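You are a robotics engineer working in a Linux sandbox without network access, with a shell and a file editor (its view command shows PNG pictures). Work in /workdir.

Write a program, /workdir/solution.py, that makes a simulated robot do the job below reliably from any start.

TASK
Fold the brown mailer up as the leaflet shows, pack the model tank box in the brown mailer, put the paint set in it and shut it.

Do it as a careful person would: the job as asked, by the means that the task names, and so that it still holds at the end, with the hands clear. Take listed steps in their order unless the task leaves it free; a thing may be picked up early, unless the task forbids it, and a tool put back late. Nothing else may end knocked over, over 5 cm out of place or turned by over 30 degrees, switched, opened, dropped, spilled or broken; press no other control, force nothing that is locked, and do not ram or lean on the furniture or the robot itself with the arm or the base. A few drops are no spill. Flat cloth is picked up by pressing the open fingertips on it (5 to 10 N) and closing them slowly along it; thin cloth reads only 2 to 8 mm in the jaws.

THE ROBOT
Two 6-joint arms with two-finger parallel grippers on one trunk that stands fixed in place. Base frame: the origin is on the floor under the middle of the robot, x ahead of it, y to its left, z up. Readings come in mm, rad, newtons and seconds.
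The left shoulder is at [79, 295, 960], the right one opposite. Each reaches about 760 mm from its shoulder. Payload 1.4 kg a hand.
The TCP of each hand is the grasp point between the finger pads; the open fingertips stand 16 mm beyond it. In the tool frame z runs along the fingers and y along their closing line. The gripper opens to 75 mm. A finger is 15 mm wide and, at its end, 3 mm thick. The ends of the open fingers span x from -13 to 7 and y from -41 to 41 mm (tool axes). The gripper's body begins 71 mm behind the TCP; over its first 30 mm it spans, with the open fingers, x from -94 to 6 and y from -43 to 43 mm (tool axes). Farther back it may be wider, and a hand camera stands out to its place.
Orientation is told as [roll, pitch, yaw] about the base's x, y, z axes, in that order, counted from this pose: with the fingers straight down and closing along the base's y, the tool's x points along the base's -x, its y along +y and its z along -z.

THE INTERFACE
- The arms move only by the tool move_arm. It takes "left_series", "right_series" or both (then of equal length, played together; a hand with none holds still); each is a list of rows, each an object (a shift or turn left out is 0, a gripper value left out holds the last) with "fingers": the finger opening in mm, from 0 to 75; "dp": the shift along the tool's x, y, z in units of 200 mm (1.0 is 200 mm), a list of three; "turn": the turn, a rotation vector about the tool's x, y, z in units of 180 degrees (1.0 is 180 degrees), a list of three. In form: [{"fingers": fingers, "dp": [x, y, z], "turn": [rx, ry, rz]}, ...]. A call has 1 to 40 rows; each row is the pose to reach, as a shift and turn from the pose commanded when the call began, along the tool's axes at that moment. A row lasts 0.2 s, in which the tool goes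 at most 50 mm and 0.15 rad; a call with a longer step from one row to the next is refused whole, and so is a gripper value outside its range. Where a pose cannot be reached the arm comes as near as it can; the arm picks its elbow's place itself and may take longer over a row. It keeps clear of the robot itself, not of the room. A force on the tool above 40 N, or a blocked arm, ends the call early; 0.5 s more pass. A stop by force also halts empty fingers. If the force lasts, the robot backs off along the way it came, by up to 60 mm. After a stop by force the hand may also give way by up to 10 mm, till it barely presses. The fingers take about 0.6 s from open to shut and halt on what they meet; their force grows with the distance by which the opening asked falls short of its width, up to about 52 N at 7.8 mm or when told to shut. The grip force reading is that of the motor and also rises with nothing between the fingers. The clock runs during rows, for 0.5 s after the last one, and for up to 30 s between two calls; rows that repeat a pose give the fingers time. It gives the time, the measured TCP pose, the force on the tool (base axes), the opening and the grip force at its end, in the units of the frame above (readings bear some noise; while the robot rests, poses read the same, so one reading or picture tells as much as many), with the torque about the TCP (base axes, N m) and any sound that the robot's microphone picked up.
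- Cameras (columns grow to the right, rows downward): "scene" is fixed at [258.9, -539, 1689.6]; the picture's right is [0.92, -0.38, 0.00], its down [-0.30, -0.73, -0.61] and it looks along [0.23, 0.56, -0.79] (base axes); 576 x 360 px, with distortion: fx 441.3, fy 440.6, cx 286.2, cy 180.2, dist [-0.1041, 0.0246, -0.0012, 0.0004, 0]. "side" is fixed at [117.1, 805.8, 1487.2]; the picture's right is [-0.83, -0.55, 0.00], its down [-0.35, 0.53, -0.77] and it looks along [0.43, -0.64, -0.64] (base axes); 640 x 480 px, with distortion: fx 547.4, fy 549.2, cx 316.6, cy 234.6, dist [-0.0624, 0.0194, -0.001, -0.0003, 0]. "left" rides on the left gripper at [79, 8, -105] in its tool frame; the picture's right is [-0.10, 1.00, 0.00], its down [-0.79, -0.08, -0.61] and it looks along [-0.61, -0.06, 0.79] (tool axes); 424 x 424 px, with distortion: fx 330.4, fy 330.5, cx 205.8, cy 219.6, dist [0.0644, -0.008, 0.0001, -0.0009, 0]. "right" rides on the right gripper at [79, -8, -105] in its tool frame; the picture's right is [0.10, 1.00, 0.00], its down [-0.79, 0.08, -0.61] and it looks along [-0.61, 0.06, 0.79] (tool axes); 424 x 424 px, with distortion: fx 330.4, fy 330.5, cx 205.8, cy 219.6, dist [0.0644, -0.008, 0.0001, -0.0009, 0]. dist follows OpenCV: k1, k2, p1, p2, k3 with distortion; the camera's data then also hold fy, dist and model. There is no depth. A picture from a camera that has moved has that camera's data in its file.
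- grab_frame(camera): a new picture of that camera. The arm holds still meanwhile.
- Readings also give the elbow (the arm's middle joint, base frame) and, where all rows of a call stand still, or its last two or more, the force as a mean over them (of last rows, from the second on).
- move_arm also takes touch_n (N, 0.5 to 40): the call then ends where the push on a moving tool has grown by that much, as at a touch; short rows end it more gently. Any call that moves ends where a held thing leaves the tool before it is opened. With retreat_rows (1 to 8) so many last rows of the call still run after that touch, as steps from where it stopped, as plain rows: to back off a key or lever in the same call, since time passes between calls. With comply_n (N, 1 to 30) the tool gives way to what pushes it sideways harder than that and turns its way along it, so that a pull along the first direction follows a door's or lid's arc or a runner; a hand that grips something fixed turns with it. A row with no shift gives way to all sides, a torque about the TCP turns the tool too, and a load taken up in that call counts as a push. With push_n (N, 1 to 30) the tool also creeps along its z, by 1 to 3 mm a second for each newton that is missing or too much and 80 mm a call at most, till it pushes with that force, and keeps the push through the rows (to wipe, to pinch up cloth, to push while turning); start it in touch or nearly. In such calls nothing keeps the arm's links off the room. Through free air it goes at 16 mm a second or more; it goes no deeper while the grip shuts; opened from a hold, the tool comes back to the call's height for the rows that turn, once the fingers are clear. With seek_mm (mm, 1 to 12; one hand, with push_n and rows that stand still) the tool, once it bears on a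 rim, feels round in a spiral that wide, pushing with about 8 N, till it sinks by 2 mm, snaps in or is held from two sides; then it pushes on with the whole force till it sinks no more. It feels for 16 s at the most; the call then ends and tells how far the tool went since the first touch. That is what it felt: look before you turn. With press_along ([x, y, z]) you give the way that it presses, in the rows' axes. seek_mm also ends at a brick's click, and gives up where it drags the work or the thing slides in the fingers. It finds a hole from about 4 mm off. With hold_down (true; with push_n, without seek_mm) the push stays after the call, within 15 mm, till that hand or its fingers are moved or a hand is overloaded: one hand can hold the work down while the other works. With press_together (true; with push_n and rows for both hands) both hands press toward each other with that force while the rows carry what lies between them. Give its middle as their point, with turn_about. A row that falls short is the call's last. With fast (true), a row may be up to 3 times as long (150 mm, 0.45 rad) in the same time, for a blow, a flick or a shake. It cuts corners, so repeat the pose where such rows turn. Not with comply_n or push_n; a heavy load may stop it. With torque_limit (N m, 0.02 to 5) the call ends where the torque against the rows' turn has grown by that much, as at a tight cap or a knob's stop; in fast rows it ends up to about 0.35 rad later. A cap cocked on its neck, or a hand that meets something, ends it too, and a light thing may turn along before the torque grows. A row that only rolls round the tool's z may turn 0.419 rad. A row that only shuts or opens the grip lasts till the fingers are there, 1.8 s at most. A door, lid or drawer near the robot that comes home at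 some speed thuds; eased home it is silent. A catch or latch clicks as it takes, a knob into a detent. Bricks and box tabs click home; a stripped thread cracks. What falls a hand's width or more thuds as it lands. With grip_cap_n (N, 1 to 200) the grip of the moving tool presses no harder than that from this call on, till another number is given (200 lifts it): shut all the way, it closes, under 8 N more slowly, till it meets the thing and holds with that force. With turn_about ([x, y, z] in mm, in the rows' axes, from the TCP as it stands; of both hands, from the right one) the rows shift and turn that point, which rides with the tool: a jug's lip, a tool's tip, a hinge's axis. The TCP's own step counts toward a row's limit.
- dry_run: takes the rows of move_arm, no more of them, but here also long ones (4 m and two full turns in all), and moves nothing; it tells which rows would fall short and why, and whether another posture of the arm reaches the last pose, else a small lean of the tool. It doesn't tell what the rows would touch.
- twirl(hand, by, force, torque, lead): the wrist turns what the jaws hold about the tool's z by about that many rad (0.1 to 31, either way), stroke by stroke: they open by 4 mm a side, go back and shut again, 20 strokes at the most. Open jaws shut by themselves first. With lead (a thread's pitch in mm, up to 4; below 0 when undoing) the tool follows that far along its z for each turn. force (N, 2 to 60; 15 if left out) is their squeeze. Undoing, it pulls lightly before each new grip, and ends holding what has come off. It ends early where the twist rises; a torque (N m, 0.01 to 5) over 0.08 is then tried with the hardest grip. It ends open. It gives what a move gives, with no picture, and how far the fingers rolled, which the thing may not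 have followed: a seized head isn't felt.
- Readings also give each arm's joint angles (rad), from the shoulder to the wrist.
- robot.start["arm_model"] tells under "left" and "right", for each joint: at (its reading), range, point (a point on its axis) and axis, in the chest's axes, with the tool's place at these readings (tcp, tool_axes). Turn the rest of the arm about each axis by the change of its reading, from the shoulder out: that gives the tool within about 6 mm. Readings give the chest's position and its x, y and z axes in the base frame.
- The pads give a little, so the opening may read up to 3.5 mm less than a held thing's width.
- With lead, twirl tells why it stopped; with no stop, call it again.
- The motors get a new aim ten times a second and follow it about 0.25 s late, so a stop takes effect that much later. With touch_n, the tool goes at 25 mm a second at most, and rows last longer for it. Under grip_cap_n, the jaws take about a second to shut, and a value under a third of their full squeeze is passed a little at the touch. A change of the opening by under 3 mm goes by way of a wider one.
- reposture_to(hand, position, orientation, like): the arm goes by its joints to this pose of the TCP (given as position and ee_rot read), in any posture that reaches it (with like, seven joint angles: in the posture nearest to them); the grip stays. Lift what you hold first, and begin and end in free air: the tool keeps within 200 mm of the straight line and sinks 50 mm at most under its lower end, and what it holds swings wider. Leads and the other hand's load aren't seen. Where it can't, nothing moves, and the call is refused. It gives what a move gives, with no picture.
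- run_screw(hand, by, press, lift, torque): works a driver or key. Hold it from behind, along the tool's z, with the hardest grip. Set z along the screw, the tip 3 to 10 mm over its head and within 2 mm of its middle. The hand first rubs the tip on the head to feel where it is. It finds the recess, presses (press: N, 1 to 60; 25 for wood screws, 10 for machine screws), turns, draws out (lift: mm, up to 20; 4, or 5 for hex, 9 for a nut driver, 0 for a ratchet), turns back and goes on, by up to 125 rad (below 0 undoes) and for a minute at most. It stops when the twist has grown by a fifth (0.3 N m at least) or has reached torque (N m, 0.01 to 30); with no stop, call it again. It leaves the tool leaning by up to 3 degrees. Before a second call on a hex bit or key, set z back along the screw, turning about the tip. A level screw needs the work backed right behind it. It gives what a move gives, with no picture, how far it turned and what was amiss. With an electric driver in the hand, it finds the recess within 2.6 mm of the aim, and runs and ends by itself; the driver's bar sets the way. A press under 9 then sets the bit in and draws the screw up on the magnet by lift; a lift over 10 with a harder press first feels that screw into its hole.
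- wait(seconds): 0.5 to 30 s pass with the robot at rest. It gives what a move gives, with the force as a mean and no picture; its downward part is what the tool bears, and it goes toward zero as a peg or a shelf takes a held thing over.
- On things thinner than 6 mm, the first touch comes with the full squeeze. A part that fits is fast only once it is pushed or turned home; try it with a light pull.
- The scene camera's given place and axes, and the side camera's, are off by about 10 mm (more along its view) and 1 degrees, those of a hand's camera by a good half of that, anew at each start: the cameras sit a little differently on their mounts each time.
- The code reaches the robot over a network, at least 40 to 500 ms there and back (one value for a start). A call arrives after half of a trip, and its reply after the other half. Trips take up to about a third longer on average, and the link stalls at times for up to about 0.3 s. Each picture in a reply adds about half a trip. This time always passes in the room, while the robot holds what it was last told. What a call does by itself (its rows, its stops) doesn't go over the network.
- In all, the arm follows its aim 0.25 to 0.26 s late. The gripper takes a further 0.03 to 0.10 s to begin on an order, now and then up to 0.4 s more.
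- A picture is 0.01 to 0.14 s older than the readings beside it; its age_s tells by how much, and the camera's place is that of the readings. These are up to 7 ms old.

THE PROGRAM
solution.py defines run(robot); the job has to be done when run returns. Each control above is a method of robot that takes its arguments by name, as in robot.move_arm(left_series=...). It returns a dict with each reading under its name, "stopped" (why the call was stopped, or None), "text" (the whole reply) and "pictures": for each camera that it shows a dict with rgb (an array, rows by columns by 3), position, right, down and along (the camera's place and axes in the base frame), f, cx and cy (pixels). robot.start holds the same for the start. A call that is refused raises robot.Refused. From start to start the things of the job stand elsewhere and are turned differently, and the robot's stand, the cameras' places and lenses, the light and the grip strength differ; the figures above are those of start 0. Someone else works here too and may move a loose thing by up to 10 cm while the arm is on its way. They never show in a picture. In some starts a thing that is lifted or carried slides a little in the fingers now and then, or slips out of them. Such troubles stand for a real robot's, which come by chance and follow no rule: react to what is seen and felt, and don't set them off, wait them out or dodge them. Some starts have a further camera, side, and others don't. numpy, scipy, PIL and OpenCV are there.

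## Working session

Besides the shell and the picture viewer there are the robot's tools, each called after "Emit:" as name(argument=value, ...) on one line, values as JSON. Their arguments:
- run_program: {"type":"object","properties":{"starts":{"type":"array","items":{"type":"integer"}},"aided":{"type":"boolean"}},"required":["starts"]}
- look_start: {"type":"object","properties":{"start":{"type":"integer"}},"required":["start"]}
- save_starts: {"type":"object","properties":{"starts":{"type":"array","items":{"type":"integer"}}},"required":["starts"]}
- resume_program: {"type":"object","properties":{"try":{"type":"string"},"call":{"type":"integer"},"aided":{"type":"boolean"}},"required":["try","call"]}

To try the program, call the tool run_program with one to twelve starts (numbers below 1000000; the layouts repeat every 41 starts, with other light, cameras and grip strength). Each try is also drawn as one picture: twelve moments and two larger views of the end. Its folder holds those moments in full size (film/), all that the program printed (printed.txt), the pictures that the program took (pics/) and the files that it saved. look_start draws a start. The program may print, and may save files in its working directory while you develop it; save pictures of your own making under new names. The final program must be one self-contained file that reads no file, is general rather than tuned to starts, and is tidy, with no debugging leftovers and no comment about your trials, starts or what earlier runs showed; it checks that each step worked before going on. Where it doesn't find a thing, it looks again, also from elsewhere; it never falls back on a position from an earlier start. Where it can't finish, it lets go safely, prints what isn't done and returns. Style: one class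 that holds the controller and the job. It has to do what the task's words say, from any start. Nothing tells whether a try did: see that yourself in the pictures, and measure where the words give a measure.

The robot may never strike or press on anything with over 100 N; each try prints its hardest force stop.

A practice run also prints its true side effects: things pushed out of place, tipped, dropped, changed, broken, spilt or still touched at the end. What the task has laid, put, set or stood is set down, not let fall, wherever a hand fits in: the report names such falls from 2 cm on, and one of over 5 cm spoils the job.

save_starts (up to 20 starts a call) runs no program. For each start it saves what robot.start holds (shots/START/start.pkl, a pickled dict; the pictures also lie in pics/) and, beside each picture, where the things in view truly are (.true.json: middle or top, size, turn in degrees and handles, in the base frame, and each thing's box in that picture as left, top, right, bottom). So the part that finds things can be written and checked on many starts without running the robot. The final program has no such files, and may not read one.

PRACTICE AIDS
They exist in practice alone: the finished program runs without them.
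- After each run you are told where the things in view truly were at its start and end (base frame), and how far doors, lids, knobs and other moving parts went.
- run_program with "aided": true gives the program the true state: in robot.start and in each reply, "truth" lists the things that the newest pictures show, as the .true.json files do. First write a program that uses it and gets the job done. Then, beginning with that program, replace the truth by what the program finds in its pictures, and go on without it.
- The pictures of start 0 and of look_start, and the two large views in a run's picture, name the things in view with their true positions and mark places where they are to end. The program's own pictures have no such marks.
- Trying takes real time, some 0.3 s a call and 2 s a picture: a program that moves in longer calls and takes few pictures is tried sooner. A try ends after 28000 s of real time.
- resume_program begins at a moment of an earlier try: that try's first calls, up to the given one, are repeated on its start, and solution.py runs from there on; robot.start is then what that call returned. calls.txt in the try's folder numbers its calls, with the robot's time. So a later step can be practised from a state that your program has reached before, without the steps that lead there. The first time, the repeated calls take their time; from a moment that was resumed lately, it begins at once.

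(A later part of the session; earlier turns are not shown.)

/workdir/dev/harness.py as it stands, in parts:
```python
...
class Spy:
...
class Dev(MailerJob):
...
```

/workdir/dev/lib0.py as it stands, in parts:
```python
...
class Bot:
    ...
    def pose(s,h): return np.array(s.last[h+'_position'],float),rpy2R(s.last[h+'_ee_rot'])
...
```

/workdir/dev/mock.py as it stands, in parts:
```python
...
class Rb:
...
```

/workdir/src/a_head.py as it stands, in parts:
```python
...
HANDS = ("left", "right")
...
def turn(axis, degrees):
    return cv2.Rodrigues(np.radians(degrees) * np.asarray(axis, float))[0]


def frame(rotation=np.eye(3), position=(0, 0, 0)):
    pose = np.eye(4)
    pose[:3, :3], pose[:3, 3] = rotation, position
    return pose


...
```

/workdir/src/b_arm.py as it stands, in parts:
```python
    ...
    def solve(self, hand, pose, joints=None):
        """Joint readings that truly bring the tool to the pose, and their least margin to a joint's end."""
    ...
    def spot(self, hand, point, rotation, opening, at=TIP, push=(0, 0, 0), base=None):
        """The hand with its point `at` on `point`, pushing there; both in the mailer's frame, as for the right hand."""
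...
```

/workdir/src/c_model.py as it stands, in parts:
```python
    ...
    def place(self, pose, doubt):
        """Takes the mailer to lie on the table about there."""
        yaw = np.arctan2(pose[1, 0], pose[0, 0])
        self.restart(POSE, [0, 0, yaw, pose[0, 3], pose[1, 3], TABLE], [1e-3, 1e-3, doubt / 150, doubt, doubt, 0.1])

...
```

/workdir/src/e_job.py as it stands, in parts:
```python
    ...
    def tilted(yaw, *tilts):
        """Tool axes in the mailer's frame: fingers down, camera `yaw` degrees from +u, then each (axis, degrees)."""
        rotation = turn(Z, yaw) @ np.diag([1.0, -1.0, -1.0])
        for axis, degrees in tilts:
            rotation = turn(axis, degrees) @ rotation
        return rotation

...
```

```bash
for _h in HANDS: TN.update({f'{_h} {a}':f'{_h} {b}' for a,b in(('front ear','front ear'),('back ear','back ear'),('outer','outer wall'),('top','wall top'),('inner','inner wall'),('wing','lid wing'))})
def short(n): return ''.join(w[0] for w in n.split()) if ' ' in n else n
class Spy:
    def __init__(s,robot,n=0): s.r=robot; s.n=n; s.start=robot.start; s.Refused=robot.Refused; s.truth=robot.start.get('truth',[])
    def __getattr__(s,k):
        def f(**kw):
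            r=getattr(s.r,k)(**kw); s.n+=1; s.truth=r.get('truth',s.truth)
            for l in r['text'].split('\n'):
                if k!='grab_frame' and k!='dry_run' and (not l.startswith(('left_','right_','chest','clock','stopped: no','stopped: None')) and 'joints allow' not in l and l.strip()): print('  TXT',s.n,l[:300])
            return r
        return f
class Dev(MailerJob):
    log=[]; saves={}
    def T(s): return {t['name'].replace('brown mailer ',''):t for t in s.robot.truth}
    def peek(s,cam='side'):
        if MOCK: return
        s.snap(cam)
    def st(s,tag='',cam=None):
        if MOCK: return
        if cam: s.peek(cam)
        T=s.T(); m=T.get('brown mailer')
        print(f"[{s.robot.n} t{s.reading['clock']:.0f}]",tag,(m['centre'],m['yaw'],m['tilt']) if m else None,' '.join(f"{short(n)}={T[t]['now']:.1f}" for n,t in TN.items() if t in T and abs(T[t]['now'])>.7))
    def sync(s,doubt=2):
        if MOCK: return
        T=s.T(); m=T.get('brown mailer')
        if m:
            yaw=np.radians(m['yaw']); s.place(frame(turn(Z,m['yaw']),m['centre']),doubt)
        for n,t in TN.items():
            if t in T: s.expect(n,T[t]['now'],.5)
    def tip(s,h,at=TIP,tag='',base=None):
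        if MOCK: return
        B=inverse(s.box() if base is None else base); a=np.array(at)*[1,SIDE[h],1]; m=np.array([SIDE[h],1,1])
        p=carry(B@s.tool(h),a)*m; w=carry(B@s.here(h).pose,a)*m
        print('    ',tag,h,'tip',p,'miss',p-w,'rot',np.degrees(rotvec(B[:3,:3]@s.tool(h)[:3,:3]@s.here(h).pose[:3,:3].T@B[:3,:3].T)),'F',B[:3,:3]@s.reading[h+'_contact_force']*m,'op',s.reading[h+'_opening'],s.reading[h+'_grip_force'])
    def snap(s,camera):
        shot=MailerJob.snap(s,camera); r=s.reading
        s.log.append(dict(n=s.robot.n,camera=camera,reading={k:v for k,v in r.items() if k not in('text',)},state=s.state.copy(),spread=s.spread.copy(),opening=dict(s.opening),joints=dict(s.joints),where=[f.name for f in traceback.extract_stack()[-5:-1]]))
        return shot
    def save(s,tag):
        s.saves[tag]=(s.robot.n,pickle.dumps({k:v for k,v in s.__dict__.items() if k not in('robot','reading','panels','marks','index')})); print('== checkpoint',tag,'call',s.robot.n)
def run(robot):
    d=Dev(Spy(robot)); t=time.time()
    if STATE: d.__dict__.update(pickle.loads(zlib.decompress(base64.b64decode(STATE)))); d.robot.n=CALL
    try: script(d)
    except Trouble as e: print('TROUBLE',e); print(''.join(traceback.format_tb(e.__traceback__)[1:4])); d.st('at trouble')
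    finally:
        if not MOCK: pickle.dump(d.saves,open('saves.pkl','wb')); pickle.dump((d.log,robot.start.get('arm_model')),open('log.pkl','wb')); print('real s',round(time.time()-t))
E
cat > ../dev/mk.py <<'E'
"mk.py script [run tag] -> solution.py"
import sys,glob,pickle,zlib,base64
src=''.join(open(f).read() for f in sorted(glob.glob('/workdir/src/[a-y]_*.py')))
if sys.argv[1]=='final': open('/workdir/solution.py','w').write(src+open('/workdir/src/z_tail.py').read()); sys.exit()
st='STATE=None;CALL=0'
if len(sys.argv)>2:
    d=glob.glob(f'/workdir/runs/{sys.argv[2]}*')[0]; n,b=pickle.load(open(d+'/saves.pkl','rb'))[sys.argv[3]]; st=f"STATE={base64.b64encode(zlib.compress(b))!r};CALL={n}"; print('resume',d,n)
open('/workdir/solution.py','w').write(src+'\nMOCK=False;'+st+'\n'+open('/workdir/dev/harness.py').read()+open(f'/workdir/dev/{sys.argv[1]}.py').read())
E
cat > ../dev/mock.py <<'E'
"offline dry run of solution.py with perfect arms: prints margins per call"
import sys,pickle,numpy as np,traceback
G={}; exec(compile(open('/workdir/solution.py').read().replace('MOCK=False','MOCK=True'),'solution.py','exec'),G); globals().update({k:v for k,v in G.items() if not k.startswith('__')})
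class Rb:
    class Refused(Exception): pass
    start=pickle.load(open('/workdir/shots/6/start.pkl','rb'))
def play(s,tracks,cap=None):
    N=len(next(iter(tracks.values()))); best={}; rep=[]
    for k in range(N):
        for h,t in tracks.items(): s.joints[h],s.opening[h],s.wrench[h]=t[k]
        for h in tracks:
            q=s.joints[h]; b=s.balls(h,q,s.opening[h]); g=s.gaps(h,q,s.opening[h]); e=s.arms[h]['range']; m=np.degrees(np.minimum(q-e[:,0],e[:,1]-q)); cg=s.card_gaps(b); nf=len(s.hull(h,0))-27
            B=best.setdefault(h,dict(j=np.full(6,999.),g=np.full(4,999.),c=np.full(17,999.),cb=np.full(17,999.),t=999))
            B['j']=np.minimum(B['j'],m); B['g']=np.minimum(B['g'],g); B['c']=np.minimum(B['c'],cg); B['cb']=np.minimum(B['cb'],s.card_gaps(b[nf:])); B['t']=min(B['t'],(b[nf:,2]-b[nf:,3]).min()-750)
    f=[x for x in traceback.extract_stack() if x.filename=='solution.py' and x.name not in('move','travel','grip','run','park')][-1]
    for h,B in best.items():
        j=B['j'].argmin(); nm=lambda c,t:','.join(f"{short(s.panels[i].name)}:{c[i]:.0f}" for i in np.argsort(c)[:4] if c[i]<t)
        print(f"{f.name}:{f.lineno} {h[0]} n{N} J{JOINTS[j]+1}:{B['j'][j]:.0f}",f"room{B['g'][2]:.0f}"*int(B['g'][2]<40),f"ARM{B['g'][3]:.0f}"*int(B['g'][3]<40),f"bodytable{B['t']:.0f}"*int(B['t']<25),'fing',nm(B['c'],6),'| BODY '+nm(B['cb'],14) if B['cb'].min()<14 else '')
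    s.reading=dict(s.reading); s.rows=getattr(s,'rows',0)+N+4
    for h in HANDS: s.reading[h+'_opening']=max(3,s.opening[h])
Dev.play=play; Dev.settle=lambda s,*h:None; Dev.read_joints=lambda s,h:s.joints[h] if hasattr(s,'joints') and h in s.joints else MailerJob.read_joints(s,h)
Dev.snap=lambda s,c:None; Dev.fit=lambda s,*a,**k:200; Dev.learn_fingertips=lambda s,*a:None; Dev.look=lambda s,*a,**k:True
if __name__=='__main__': G['run'](Rb())
E
cat > ../dev/s1.py <<'E'
def script(d):
    if MOCK: d.place(frame(turn(Z,-83),(359,-21,750)),20)
    d.sync(20); d.calibrate()
    print(np.degrees(d.state[:12]),d.state[15:18],d.state[21:24],d.state[POSE][3:],np.degrees(d.state[38]))
    d.save('cal')
E
cd ..; python3 dev/mk.py s1; time python3 dev/mock.py; head -5 runs/019_start6/calls.txt; python3 -c "
import pickle; l=pickle.load(open('runs/019_start6/cal.pkl','rb'))[0]; print(l[3]['last']['text'])"
```

```text
TROUBLE the right hand cannot reach [ 355. -134.  885.]
  File "solution.py", line 673, in script
    d.sync(20); d.calibrate()
                ~~~~~~~~~~~^^
  File "solution.py", line 612, in calibrate
    self.travel(**{hand: self.spot(hand, point, self.tilted(yaw, (V, out), (U, back)), 75, base=base)
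    ~~~~~~~~~~~^^^^^^^^^^^^^^^^^^^^^^^^^^^^^^^^^^^^^^^^^^^^^^^^^^^^^^^^^^^^^^^^^^^^^^^^^^^^^^^^^^^^^^
                   for hand in HANDS})
                   ^^^^^^^^^^^^^^^^^^^
  File "solution.py", line 358, in travel
    tracks = {hand: self.route(hand, goal) for hand, goal in goals.items()}
                    ~~~~~~~~~~^^^^^^^^^^^^

1 2.0 s move_arm
2 6.5 s move_arm
3 6.6 s grab_frame
4 9.6 s move_arm
5 9.7 s grab_frame
clock: 15.2
left_position: [368.7, 66.8, 844.5]
left_ee_rot: [-0.129, 0.232, -0.262]
left_contact_force: [-3.5, 1.6, 0.2]
left_torque: [0.0, -0.04, -0.06]
left_opening: 75.0
left_grip_force: 0.0
left_joint angles: [0.536, 0.888, 0.0, 1.157, 1.285, 1.384, 0.272]
left_elbow: [253.8, 185.5, 1126.9]
right_position: [278.8, -351.3, 950.5]
right_ee_rot: [-0.003, 0.007, -0.004]
right_contact_force: [2.3, 1.0, 0.0]
right_torque: [-0.05, 0.0, -0.05]
right_opening: 74.8
right_grip_force: 0.1
right_joint angles: [-0.19, -0.003, 0.0, 1.948, 1.203, 1.576, -0.187]
right_elbow: [77.4, -303.6, 1221.9]
left joints allow a turn about the tool's z of: [2.443, -1.745]
chest position: [-0.1, 0.1, 960.1]
chest axes: [[1.0, 0.0, 0.0], [0.0, 1.0, 0.0], [0.0, 0.0, 1.0]]
real	0m0.954s
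user	0m0.855s
sys	0m0.114s
```

```bash
cd /workdir; wc -l src/*; python3 - <<'E'
import sys; sys.path.insert(0,'dev')
from mock import *
d=Dev(Spy(Rb())); d.place(frame(turn(Z,-90),(359,-21,750)),20)
for h in HANDS:
    s=d.spot(h,(110,0,120),d.tilted(0,(V,10),(U,15)),75); print(s.pose.round(2).tolist()); q,m=d.solve(h,s.pose); print(np.degrees(q),m, np.degrees(d.arms[h]['range']).T)
E
```

```text
  109 src/a_head.py
  257 src/b_arm.py
   73 src/c_model.py
  151 src/d_see.py
   27 src/e_job.py
    4 src/z_tail.py
  621 total
[[0.04, 0.97, 0.25, 355.05], [0.98, 0.0, -0.17, 91.69], [-0.17, 0.26, -0.95, 884.74], [0.0, 0.0, 0.0, 1.0]]
[ 41.6  12.7 112.5  35.8  92.3 -50. ] 0.910776104672199 [[-148.  -88.    2.  -88.    2. -118.]
 [ 173.  118.  175.   88.  178.  118.]]
[[0.04, -0.97, 0.25, 355.05], [-0.98, -0.0, 0.17, -133.69], [-0.17, -0.26, -0.95, 884.74], [0.0, 0.0, 0.0, 1.0]]
[ 35.8   7.3 119.1  34.6  90.5 304.4] -3.2528827367089623 [[-148.  -88.    2.  -88.    2. -118.]
 [ 173.  118.  175.   88.  178.  118.]]
```

```bash
cd /workdir; ls; wc -l src/*.py dev/*.py; cat src/a_head.py src/b_arm.py
```

```text
dev
pics
runs
shots
solution.py
src
start0
  109 src/a_head.py
  257 src/b_arm.py
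   73 src/c_model.py
  151 src/d_see.py
   27 src/e_job.py
    4 src/z_tail.py
   33 dev/cal.py
   30 dev/cal2.py
   25 dev/e1.py
   25 dev/e10.py
   16 dev/e2.py
   14 dev/e3.py
   25 dev/e4.py
   24 dev/e5.py
   33 dev/e6.py
   31 dev/e7.py
   31 dev/e8.py
   22 dev/e9.py
   24 dev/fing.py
   45 dev/fitc.py
   65 dev/flat.py
   19 dev/geom.py
   51 dev/harness.py
   27 dev/kin.py
   98 dev/lib0.py
    8 dev/mk.py
   23 dev/mock.py
   14 dev/mont.py
   19 dev/rect.py
   34 dev/rect2.py
    5 dev/s1.py
   17 dev/survey.py
   16 dev/top.py
    5 dev/zoom.py
 1400 total
"""Folds the mailer blank, packs the tank box and the paint set in it and shuts it.

Mailer frame: u to the right, v towards the lid, z up from the underside of the base (mm).
Hand poses are written for the right hand in that frame and mirrored for the left one.
"""
from collections import namedtuple

import cv2
import numpy as np
from scipy.ndimage import gaussian_filter, gaussian_filter1d, map_coordinates
from scipy.spatial.transform import Rotation

HANDS = ("left", "right")
SIDE = {"left": -1, "right": 1}
OTHER = {"left": "right", "right": "left"}
U, V, Z = np.eye(3)
TABLE = 750.0
CARD = 3.0
SPRING = 22.0                                   # degrees by which a crease springs back
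DOWN = np.diag([-1.0, 1.0, -1.0])               # the tool's axes at zero roll, pitch and yaw
JOINTS = [0, 1, 3, 4, 5, 6]
STIFFNESS = np.array([72.0, 68.0, 67.0, 11.5, 12.0, 10.0])      # N m / rad
SLACK = np.radians([0.18, 0.68, 0.40, 0.27, 0.34, 0.30])        # by which a joint trails its aim
FLEX = np.radians([0.0, 0.08, 0.15, 0.45, 0.0, 0.0])            # per N m, unseen by the readings
TIP = np.array([0.0, 0.0, 15.5])

# Right half of the blank: name, parent, point on the crease, direction across it, outline.
# The outline runs anticlockwise from one end of the crease to the other.
PANELS = [
    ("front", "base", (0, -51.5), (0, -1), [(-86.5, -51.5), (-86.5, -111.8), (86.5, -111.8), (86.5, -51.5)]),
    ("back", "base", (0, 51.5), (0, 1), [(86.5, 51.5), (86.5, 112.4), (-86.5, 112.4), (-86.5, 51.5)]),
    ("lid", "back", (0, 112.4), (0, 1), [(77.2, 112.4), (77.2, 212.1), (-77.2, 212.1), (-77.2, 112.4)]),
    ("tuck", "lid", (0, 212.1), (0, 1), [(73, 212.1), (73, 250), (70.5, 259), (64, 265.4), (55, 268), (-55, 268),
                                         (-64, 265.4), (-70.5, 259), (-73, 250), (-73, 212.1)]),
    ("front ear", "front", (85, -80), (1, 0), [(85, -110), (109, -108.5), (133, -94), (133, -58), (130, -55), (85, -54.5)]),
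    ("back ear", "back", (85, 80), (1, 0), [(85, 54.5), (130, 55), (133, 58), (133, 94), (109, 108.5), (85, 110)]),
    ("outer", "base", (88.3, 0), (1, 0), [(88.3, -53), (149.4, -53), (149.4, 53), (88.3, 53)]),
    ("top", "outer", (149.4, 0), (1, 0), [(149.4, -49.2), (156.1, -49.2), (156.1, 49.2), (149.4, 49.2)]),
    ("inner", "top", (156.1, 0), (1, 0), [(156.1, -49), (216, -46), (216, 46), (156.1, 49)]),
    ("wing", "lid", (77.2, 160), (1, 0), [(77.2, 115), (90, 117.8), (100, 122.7), (110.3, 130.6), (120.3, 141.7),
                                          (130.2, 157), (130, 187.5), (77.2, 206.5)]),
]
BASE = [(-88.3, -51.5), (88.3, -51.5), (88.3, 51.5), (-88.3, 51.5)]

# Layout of the estimated state: joint zeros, camera mounts, the mailer's pose, its folds, one picture's own error.
ZERO = {"left": slice(0, 6), "right": slice(6, 12)}
MOUNT = {"left": slice(12, 18), "right": slice(18, 24), "scene": slice(24, 30), "side": slice(30, 36)}
POSE, FOLDS, WOBBLE = slice(36, 42), slice(42, 58), slice(58, 64)

Spot = namedtuple("Spot", "pose opening wrench")
Panel = namedtuple("Panel", "name parent pivot axis outline normals limits")


class Trouble(Exception):
    """A step did not go as planned."""


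def turn(axis, degrees):
    return cv2.Rodrigues(np.radians(degrees) * np.asarray(axis, float))[0]


def frame(rotation=np.eye(3), position=(0, 0, 0)):
    pose = np.eye(4)
    pose[:3, :3], pose[:3, 3] = rotation, position
    return pose


def screw(x):
    return frame(cv2.Rodrigues(np.array(x[:3], float))[0], x[3:6])


def rotvec(rotation):
    return Rotation.from_matrix(rotation).as_rotvec()


def carry(pose, points):
    return np.asarray(points, float) @ pose[:3, :3].T + pose[:3, 3]


def inverse(pose):
    return frame(pose[:3, :3].T, -pose[:3, :3].T @ pose[:3, 3])


def unit(vectors):
    vectors = np.asarray(vectors, float)
    return vectors / (np.linalg.norm(vectors, axis=-1, keepdims=True) + 1e-12)


def polar(degrees):
    return np.cos(np.radians(degrees)), np.sin(np.radians(degrees))


class MailerJob:
    def __init__(self, robot):
        self.robot = robot
        self.reading = robot.start
        self.arms = {hand: self.arm_model(hand) for hand in HANDS}
        self.aim = {hand: self.read_pose(hand) for hand in HANDS}
        self.joints = {hand: self.read_joints(hand) for hand in HANDS}
        self.drift = {hand: np.zeros(6) for hand in HANDS}
        self.wrench = {hand: np.zeros(6) for hand in HANDS}
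        self.opening = {hand: 75.0 for hand in HANDS}
        self.panels = self.cut_panels()
        self.index = {panel.name: k for k, panel in enumerate(self.panels)}
        self.marks = self.edge_marks()
        self.state = np.zeros(64)
        self.spread = np.diag(np.r_[[0.04] * 12, ([0.012] * 3 + [5, 5, 8]) * 2, ([0.02] * 3 + [10, 10, 15]) * 2,
                                    [1e-4] * 28] ** 2)
        self.obstacles = []

    # ------------------------------------------------------------------ the arms

    def arm_model(self, hand):
        model, start = self.robot.start["arm_model"][hand], self.robot.start
        chest = frame(np.array(start["chest axes"], float).T, start["chest position"])
        tool = frame(Rotation.from_matrix(np.array(model["tool_axes"]).T).as_matrix(), model["tcp"])
        return {"axes": unit(np.array(model["axis"])[JOINTS] @ chest[:3, :3].T),
                "points": carry(chest, np.array(model["point"])[JOINTS]), "tool": chest @ tool,
                "at": np.array(model["at"])[JOINTS], "range": np.array(model["range"])[JOINTS]}

    def read_pose(self, hand):
        rotation = Rotation.from_euler("xyz", self.reading[hand + "_ee_rot"]).as_matrix() @ DOWN
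        return frame(rotation, self.reading[hand + "_position"])

    def read_joints(self, hand):
        return np.array(self.reading[hand + "_joint angles"], float)[JOINTS]

    def chain(self, hand, joints):
        """The tool's pose and each joint's axis and place, by the robot's own model."""
        arm, link, axes, points = self.arms[hand], np.eye(4), [], []
        for axis, point, angle in zip(arm["axes"], arm["points"], joints - arm["at"]):
            axes.append(link[:3, :3] @ axis)
            points.append(carry(link, point))
            rotation = cv2.Rodrigues(axis * angle)[0]
            link = link @ frame(rotation, point - rotation @ point)
        return link @ arm["tool"], np.array(axes), np.array(points)

    def true_chain(self, hand, joints):
        """As chain, with the calibrated joint zeros and the sag under the arm's weight."""
        tool, axes, points = self.chain(hand, joints)
        weights = np.array([[1, 1, 0, 0, 0, 0], [1, 1, 1, 0, 0, 0], [1] * 6]) * np.array([[0.012], [0.008], [0.008]])
        levers = np.array([points[2], points[3], carry(tool, (-40, 0, -140))])[:, None] - points
        load = ((levers[..., 0] * axes[:, 1] - levers[..., 1] * axes[:, 0]) * weights).sum(0)
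        return self.chain(hand, joints + self.state[ZERO[hand]] + FLEX * load)

    def tool(self, hand):
        return self.true_chain(hand, self.read_joints(hand))[0]

    def solve(self, hand, pose, joints=None):
        """Joint readings that truly bring the tool to the pose, and their least margin to a joint's end."""
        if joints is None:
            bearing = -np.arctan2(*(pose[:2, 3] - self.arms[hand]["points"][0, :2])[::-1])
            roll = np.arctan2(-pose[1, 0] - pose[0, 1], pose[1, 1] - pose[0, 0])
            joints = np.array([bearing, 0.4, 1.6, 1.0, 1.57, (bearing + roll + np.pi) % (2 * np.pi) - np.pi])
        for _ in range(40):
            tool, axes, points = self.true_chain(hand, joints)
            error = np.r_[pose[:3, 3] - tool[:3, 3], 200 * rotvec(pose[:3, :3] @ tool[:3, :3].T)]
            if np.linalg.norm(error) < 0.05:
                ends = self.arms[hand]["range"]
                return joints, min((joints - ends[:, 0]).min(), (ends[:, 1] - joints).min())
            jacobian = np.vstack([np.cross(axes, tool[:3, 3] - points).T, 200 * axes.T])
            step = np.linalg.solve(jacobian.T @ jacobian + 10 * np.eye(6), jacobian.T @ error)
            joints = joints + step / max(1.0, np.abs(step).max() / 0.4)
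        return joints, -1.0

    def spot(self, hand, point, rotation, opening, at=TIP, push=(0, 0, 0), base=None):
        """The hand with its point `at` on `point`, pushing there; both in the mailer's frame, as for the right hand."""
        base = self.box() if base is None else base
        mirror = np.diag([SIDE[hand], 1.0, 1.0])
        lever = rotation @ np.asarray(at, float)
        pose = base @ frame(mirror @ rotation @ np.diag([1.0, SIDE[hand], 1.0]), mirror @ (point - lever))
        force, lever = (base[:3, :3] @ mirror @ vector for vector in (np.asarray(push, float), lever))
        return Spot(pose, opening, np.r_[force, np.cross(lever, force) / 1000])

    def here(self, hand, shift=(0, 0, 0), opening=None):
        """Where the hand is meant to be now, shifted along the base's axes."""
        pose = frame(position=shift) @ self.true_chain(hand, self.joints[hand])[0]
        return Spot(pose, self.opening[hand] if opening is None else opening, np.zeros(6))

    def move(self, pace=30.0, rest=0, cap=None, **paths):
        """Takes the hands through their spots in straight lines, by up to `pace` mm a row."""
        paths = {hand: [path] if isinstance(path, Spot) else path for hand, path in paths.items()}
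        last = {hand: self.here(hand)._replace(wrench=self.wrench[hand]) for hand in paths}
        joints = {hand: self.joints[hand] for hand in paths}
        tracks = {hand: [] for hand in paths}
        for k in range(max(map(len, paths.values()))):
            goal = {hand: path[min(k, len(path) - 1)] for hand, path in paths.items()}
            steps = {hand: inverse(last[hand].pose) @ goal[hand].pose for hand in paths}
            count = int(max(max(np.linalg.norm(step[:3, 3]) / pace, np.linalg.norm(rotvec(step[:3, :3])) / 0.12,
                                np.linalg.norm((goal[hand].wrench - last[hand].wrench)[:3]) / 8)
                            for hand, step in steps.items())) + 1
            for hand, step in steps.items():
                for part in np.arange(1, count + 1) / count:
                    pose = last[hand].pose @ screw(part * np.r_[rotvec(step[:3, :3]), step[:3, 3]])
                    joints[hand], margin = self.solve(hand, pose, joints[hand])
                    if margin < 0.01:
                        raise Trouble(f"the {hand} hand cannot reach {np.round(pose[:3, 3])}")
                    wrench = (1 - part) * last[hand].wrench + part * goal[hand].wrench
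                    tracks[hand].append((joints[hand], goal[hand].opening, wrench))
            last = goal
        self.play({hand: track + track[-1:] * rest for hand, track in tracks.items()}, cap)

    def play(self, tracks, cap=None):
        """Runs joint tracks, aiming beyond them by what the joints' friction and the wanted push take up."""
        aims = {}
        for hand, track in tracks.items():
            before, drift, aims[hand] = self.joints[hand], self.drift[hand], []
            for joints, opening, wrench in track:
                drift = np.clip(drift + 3 * (joints - before), -SLACK, SLACK)
                tool, axes, points = self.chain(hand, joints)
                torques = np.cross(axes, tool[:3, 3] - points) @ wrench[:3] / 1000 + axes @ wrench[3:]
                ends = self.arms[hand]["range"]
                aim = np.clip(joints + drift + torques / STIFFNESS, ends[:, 0] + 0.012, ends[:, 1] - 0.012)
                aims[hand].append(self.chain(hand, aim)[0])
                before = joints
            self.joints[hand], self.opening[hand], self.wrench[hand] = track[-1]
            self.drift[hand] = drift
        rows, last = [], dict(self.aim)
        for k in range(len(track)):
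            steps = {hand: inverse(last[hand]) @ aims[hand][k] for hand in tracks}
            steps = {hand: np.r_[rotvec(step[:3, :3]), step[:3, 3]] for hand, step in steps.items()}
            count = int(max(max(np.linalg.norm(s[:3]) / 0.148, np.linalg.norm(s[3:]) / 49.5) for s in steps.values())) + 1
            rows += [{hand: (last[hand] @ screw(steps[hand] * n / count), tracks[hand][k][1]) for hand in tracks}
                     for n in range(1, count + 1)]
            last = {hand: aims[hand][k] for hand in tracks}
        for first in range(0, len(rows), 40):
            self.send(rows[first:first + 40], cap)

    def send(self, rows, cap):
        orders = {} if cap is None else {"grip_cap_n": cap}
        for hand in rows[0]:
            steps = [(inverse(self.aim[hand]) @ row[hand][0], row[hand][1]) for row in rows]
            orders[hand + "_series"] = [{"fingers": float(opening), "dp": (step[:3, 3] / 200).tolist(),
                                         "turn": (rotvec(step[:3, :3]) / np.pi).tolist()} for step, opening in steps]
        self.reading = self.robot.move_arm(**orders)
        self.aim.update({hand: pose for hand, (pose, _) in rows[-1].items()})
        if self.reading["stopped"] or "out of reach" in self.reading["text"]:
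            self.regain()

    def regain(self):
        """After a call that fell short, takes the hands' true places for their aims."""
        cause = self.reading["stopped"] or "a pose was out of reach"
        for hand in HANDS:
            self.joints[hand], self.aim[hand] = self.read_joints(hand), self.read_pose(hand)
            self.drift[hand], self.wrench[hand] = np.zeros(6), np.zeros(6)
        raise Trouble(f"a move was cut short: {cause}")

    def settle(self, *hands):
        """Nudges hands in free air until they are within a millimetre or so of where they are meant to be."""
        for _ in range(2):
            tracks = {}
            for hand in hands:
                wanted, joints = self.joints[hand], self.read_joints(hand)
                miss = self.chain(hand, wanted)[0][:3, 3] - self.chain(hand, joints)[0][:3, 3]
                if np.linalg.norm(miss) > 1.3:
                    error, lead = wanted - joints, self.drift[hand] + wanted - joints
                    lead = np.where(lead * error > 0, np.maximum(abs(lead), 0.7 * SLACK), SLACK) * np.sign(error)
                    tracks[hand] = np.where(abs(error) > 0.001, lead, self.drift[hand])
            if not tracks:
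                return
            self.drift.update(tracks)
            self.send([{hand: (self.chain(hand, self.joints[hand] + lead)[0], self.opening[hand])
                        for hand, lead in tracks.items()}], None)

    def grip(self, hand, opening, cap=None, rest=0):
        self.play({hand: [(self.joints[hand], opening, self.wrench[hand])] * (1 + rest)}, cap)
        return self.reading[hand + "_opening"]

    # ------------------------------------------------------------------ keeping clear

    @staticmethod
    def hull(hand, opening):
        """Balls (x, y, z, radius) in tool axes that make up the hand."""
        rows = [(14, -3, 1.5), (5, -11, 2.5), (-4, -18, 3), (-16, -25, 4), (-30, -33, 5), (-45, -45, 7), (-62, -70, 8)]
        balls = [(x, side * (opening / 2 + r), z, r) for z, far, r in rows for side in (-1, 1)
                 for x in np.linspace(far, 7 - r, 2 + int(-far / 12))]
        balls += [(x, y, -86, 15) for x in np.linspace(-79, -9, 5) for y in (-28, -9, 9, 28)]
        balls += [(-44, 0, z, 35) for z in (-130, -160, -190)]
        balls += [(x, -8 * SIDE[hand], -105, r) for x, r in ((15, 12), (35, 12), (55, 12), (82, 24))]
        return np.array(balls, float)

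    def balls(self, hand, joints, opening):
        """The hand, wrist and forearm as balls in the base frame."""
        tool, axes, points = self.true_chain(hand, joints)
        hull = self.hull(hand, opening)
        wrist = points[4] - axes[4] * ((points[4] - points[3]) @ axes[4])
        arm = [np.r_[wrist + axes[4] * d, 35] for d in (-67, -33, 0, 33, 67)] + [np.r_[points[3], 54]]
        arm += [np.r_[points[3] + (points[2] - points[3]) * part, 32] for part in np.linspace(0.2, 1, 6)]
        return np.vstack([np.c_[carry(tool, hull[:, :3]), hull[:, 3]], arm])

    def card_gaps(self, balls):
        """For each panel, how far the nearest ball is from it."""
        gaps = []
        for panel, pose in zip(self.panels, self.panel_poses()):
            local = carry(inverse(pose), balls[:, :3])
            beside = np.maximum((local[:, :2] @ panel.normals.T - panel.limits).max(1), 0)
            gaps.append((np.hypot(beside, local[:, 2] - CARD / 2) - balls[:, 3]).min() - CARD / 2)
        return np.array(gaps)

    def room_gap(self, balls):
        """How far the balls are from the robot's own platform and from the things that stand about."""
        gaps = []
        for pose, half in self.obstacles + [(frame(position=(0, 0, 840)), (172, 450, 25))]:
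            beyond = np.maximum(np.abs(carry(inverse(pose), balls[:, :3])) - half, 0)
            gaps.append((np.linalg.norm(beyond, axis=1) - balls[:, 3]).min())
        return min(gaps)

    @staticmethod
    def arm_gap(one, two):
        return (np.linalg.norm(one[:, None, :3] - two[:, :3], axis=2) - one[:, 3:] - two[:, 3]).min()

    def gaps(self, hand, joints, opening):
        balls, other = self.balls(hand, joints, opening), OTHER[hand]
        return np.array([(balls[:, 2] - balls[:, 3]).min() - TABLE, self.card_gaps(balls).min(), self.room_gap(balls),
                         self.arm_gap(balls, self.balls(other, self.joints[other], self.opening[other]))])

    def route(self, hand, goal):
        """A joint track to the goal that keeps clear of everything: straight if it can be, else by way of higher poses."""
        start, (end, margin) = self.joints[hand], self.solve(hand, goal.pose)
        if margin < 0.01:
            raise Trouble(f"the {hand} hand cannot reach {np.round(goal.pose[:3, 3])}")
        openings = (self.opening[hand], goal.opening)
        ends = [self.gaps(hand, joints, opening) for joints, opening in zip((start, end), openings)]

        def lifted(joints, rise, back):
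            pose = self.true_chain(hand, joints)[0]
            inward = unit((self.arms[hand]["points"][0] - pose[:3, 3]) * (1, 1, 0))
            found, margin = self.solve(hand, frame(position=rise * Z + back * inward) @ pose, joints)
            return found if margin > 0.02 else None

        def leg(first, second):
            reach = np.linalg.norm(self.chain(hand, second)[0][:3, 3] - self.chain(hand, first)[0][:3, 3])
            return list(np.linspace(first, second, int(max(reach / 40, np.abs(second - first).max() / 0.12)) + 2)[1:])

        best = (-np.inf, None)
        for rise, back in ((0, 0), (40, 0), (80, 20), (60, 80), (130, 40), (110, 120), (200, 100), (180, 180)):
            vias = [lifted(joints, rise, back) for joints in (start, end)] if rise else []
            stops = [start] + [via for via in vias if via is not None] + [end]
            track = sum((leg(a, b) for a, b in zip(stops, stops[1:])), [])
            places = np.array([self.chain(hand, joints)[0][:3, 3] for joints in [start] + track])
            slack = np.inf
            for joints, place in zip(track, places[1:]):
                away = np.linalg.norm(place - places[[0, -1]], axis=1)
                wanted = np.minimum(22, np.min([gap - 3 + 0.15 * d for gap, d in zip(ends, away)], axis=0))
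                slack = min(slack, (self.gaps(hand, joints, goal.opening) - wanted).min())
                if slack < best[0]:
                    break
            if slack > best[0]:
                best = (slack, track)
            if slack >= 0:
                break
        if best[0] < -12:
            raise Trouble(f"the {hand} hand finds no clear way")
        return [(joints, goal.opening, np.zeros(6)) for joints in best[1]]

    def travel(self, **goals):
        """Takes the hands through free air to their goals, together where they stay apart."""
        tracks = {hand: self.route(hand, goal) for hand, goal in goals.items()}
        count = max(map(len, tracks.values()))
        tracks = {hand: track + track[-1:] * (count - len(track)) for hand, track in tracks.items()}
        if len(tracks) == 2 and min(self.arm_gap(self.balls("left", *a[:2]), self.balls("right", *b[:2]))
                                    for a, b in zip(tracks["left"], tracks["right"])) < 20:
            for hand, goal in goals.items():
                self.travel(**{hand: goal})
        else:
            self.play({hand: track + track[-1:] for hand, track in tracks.items()})
```

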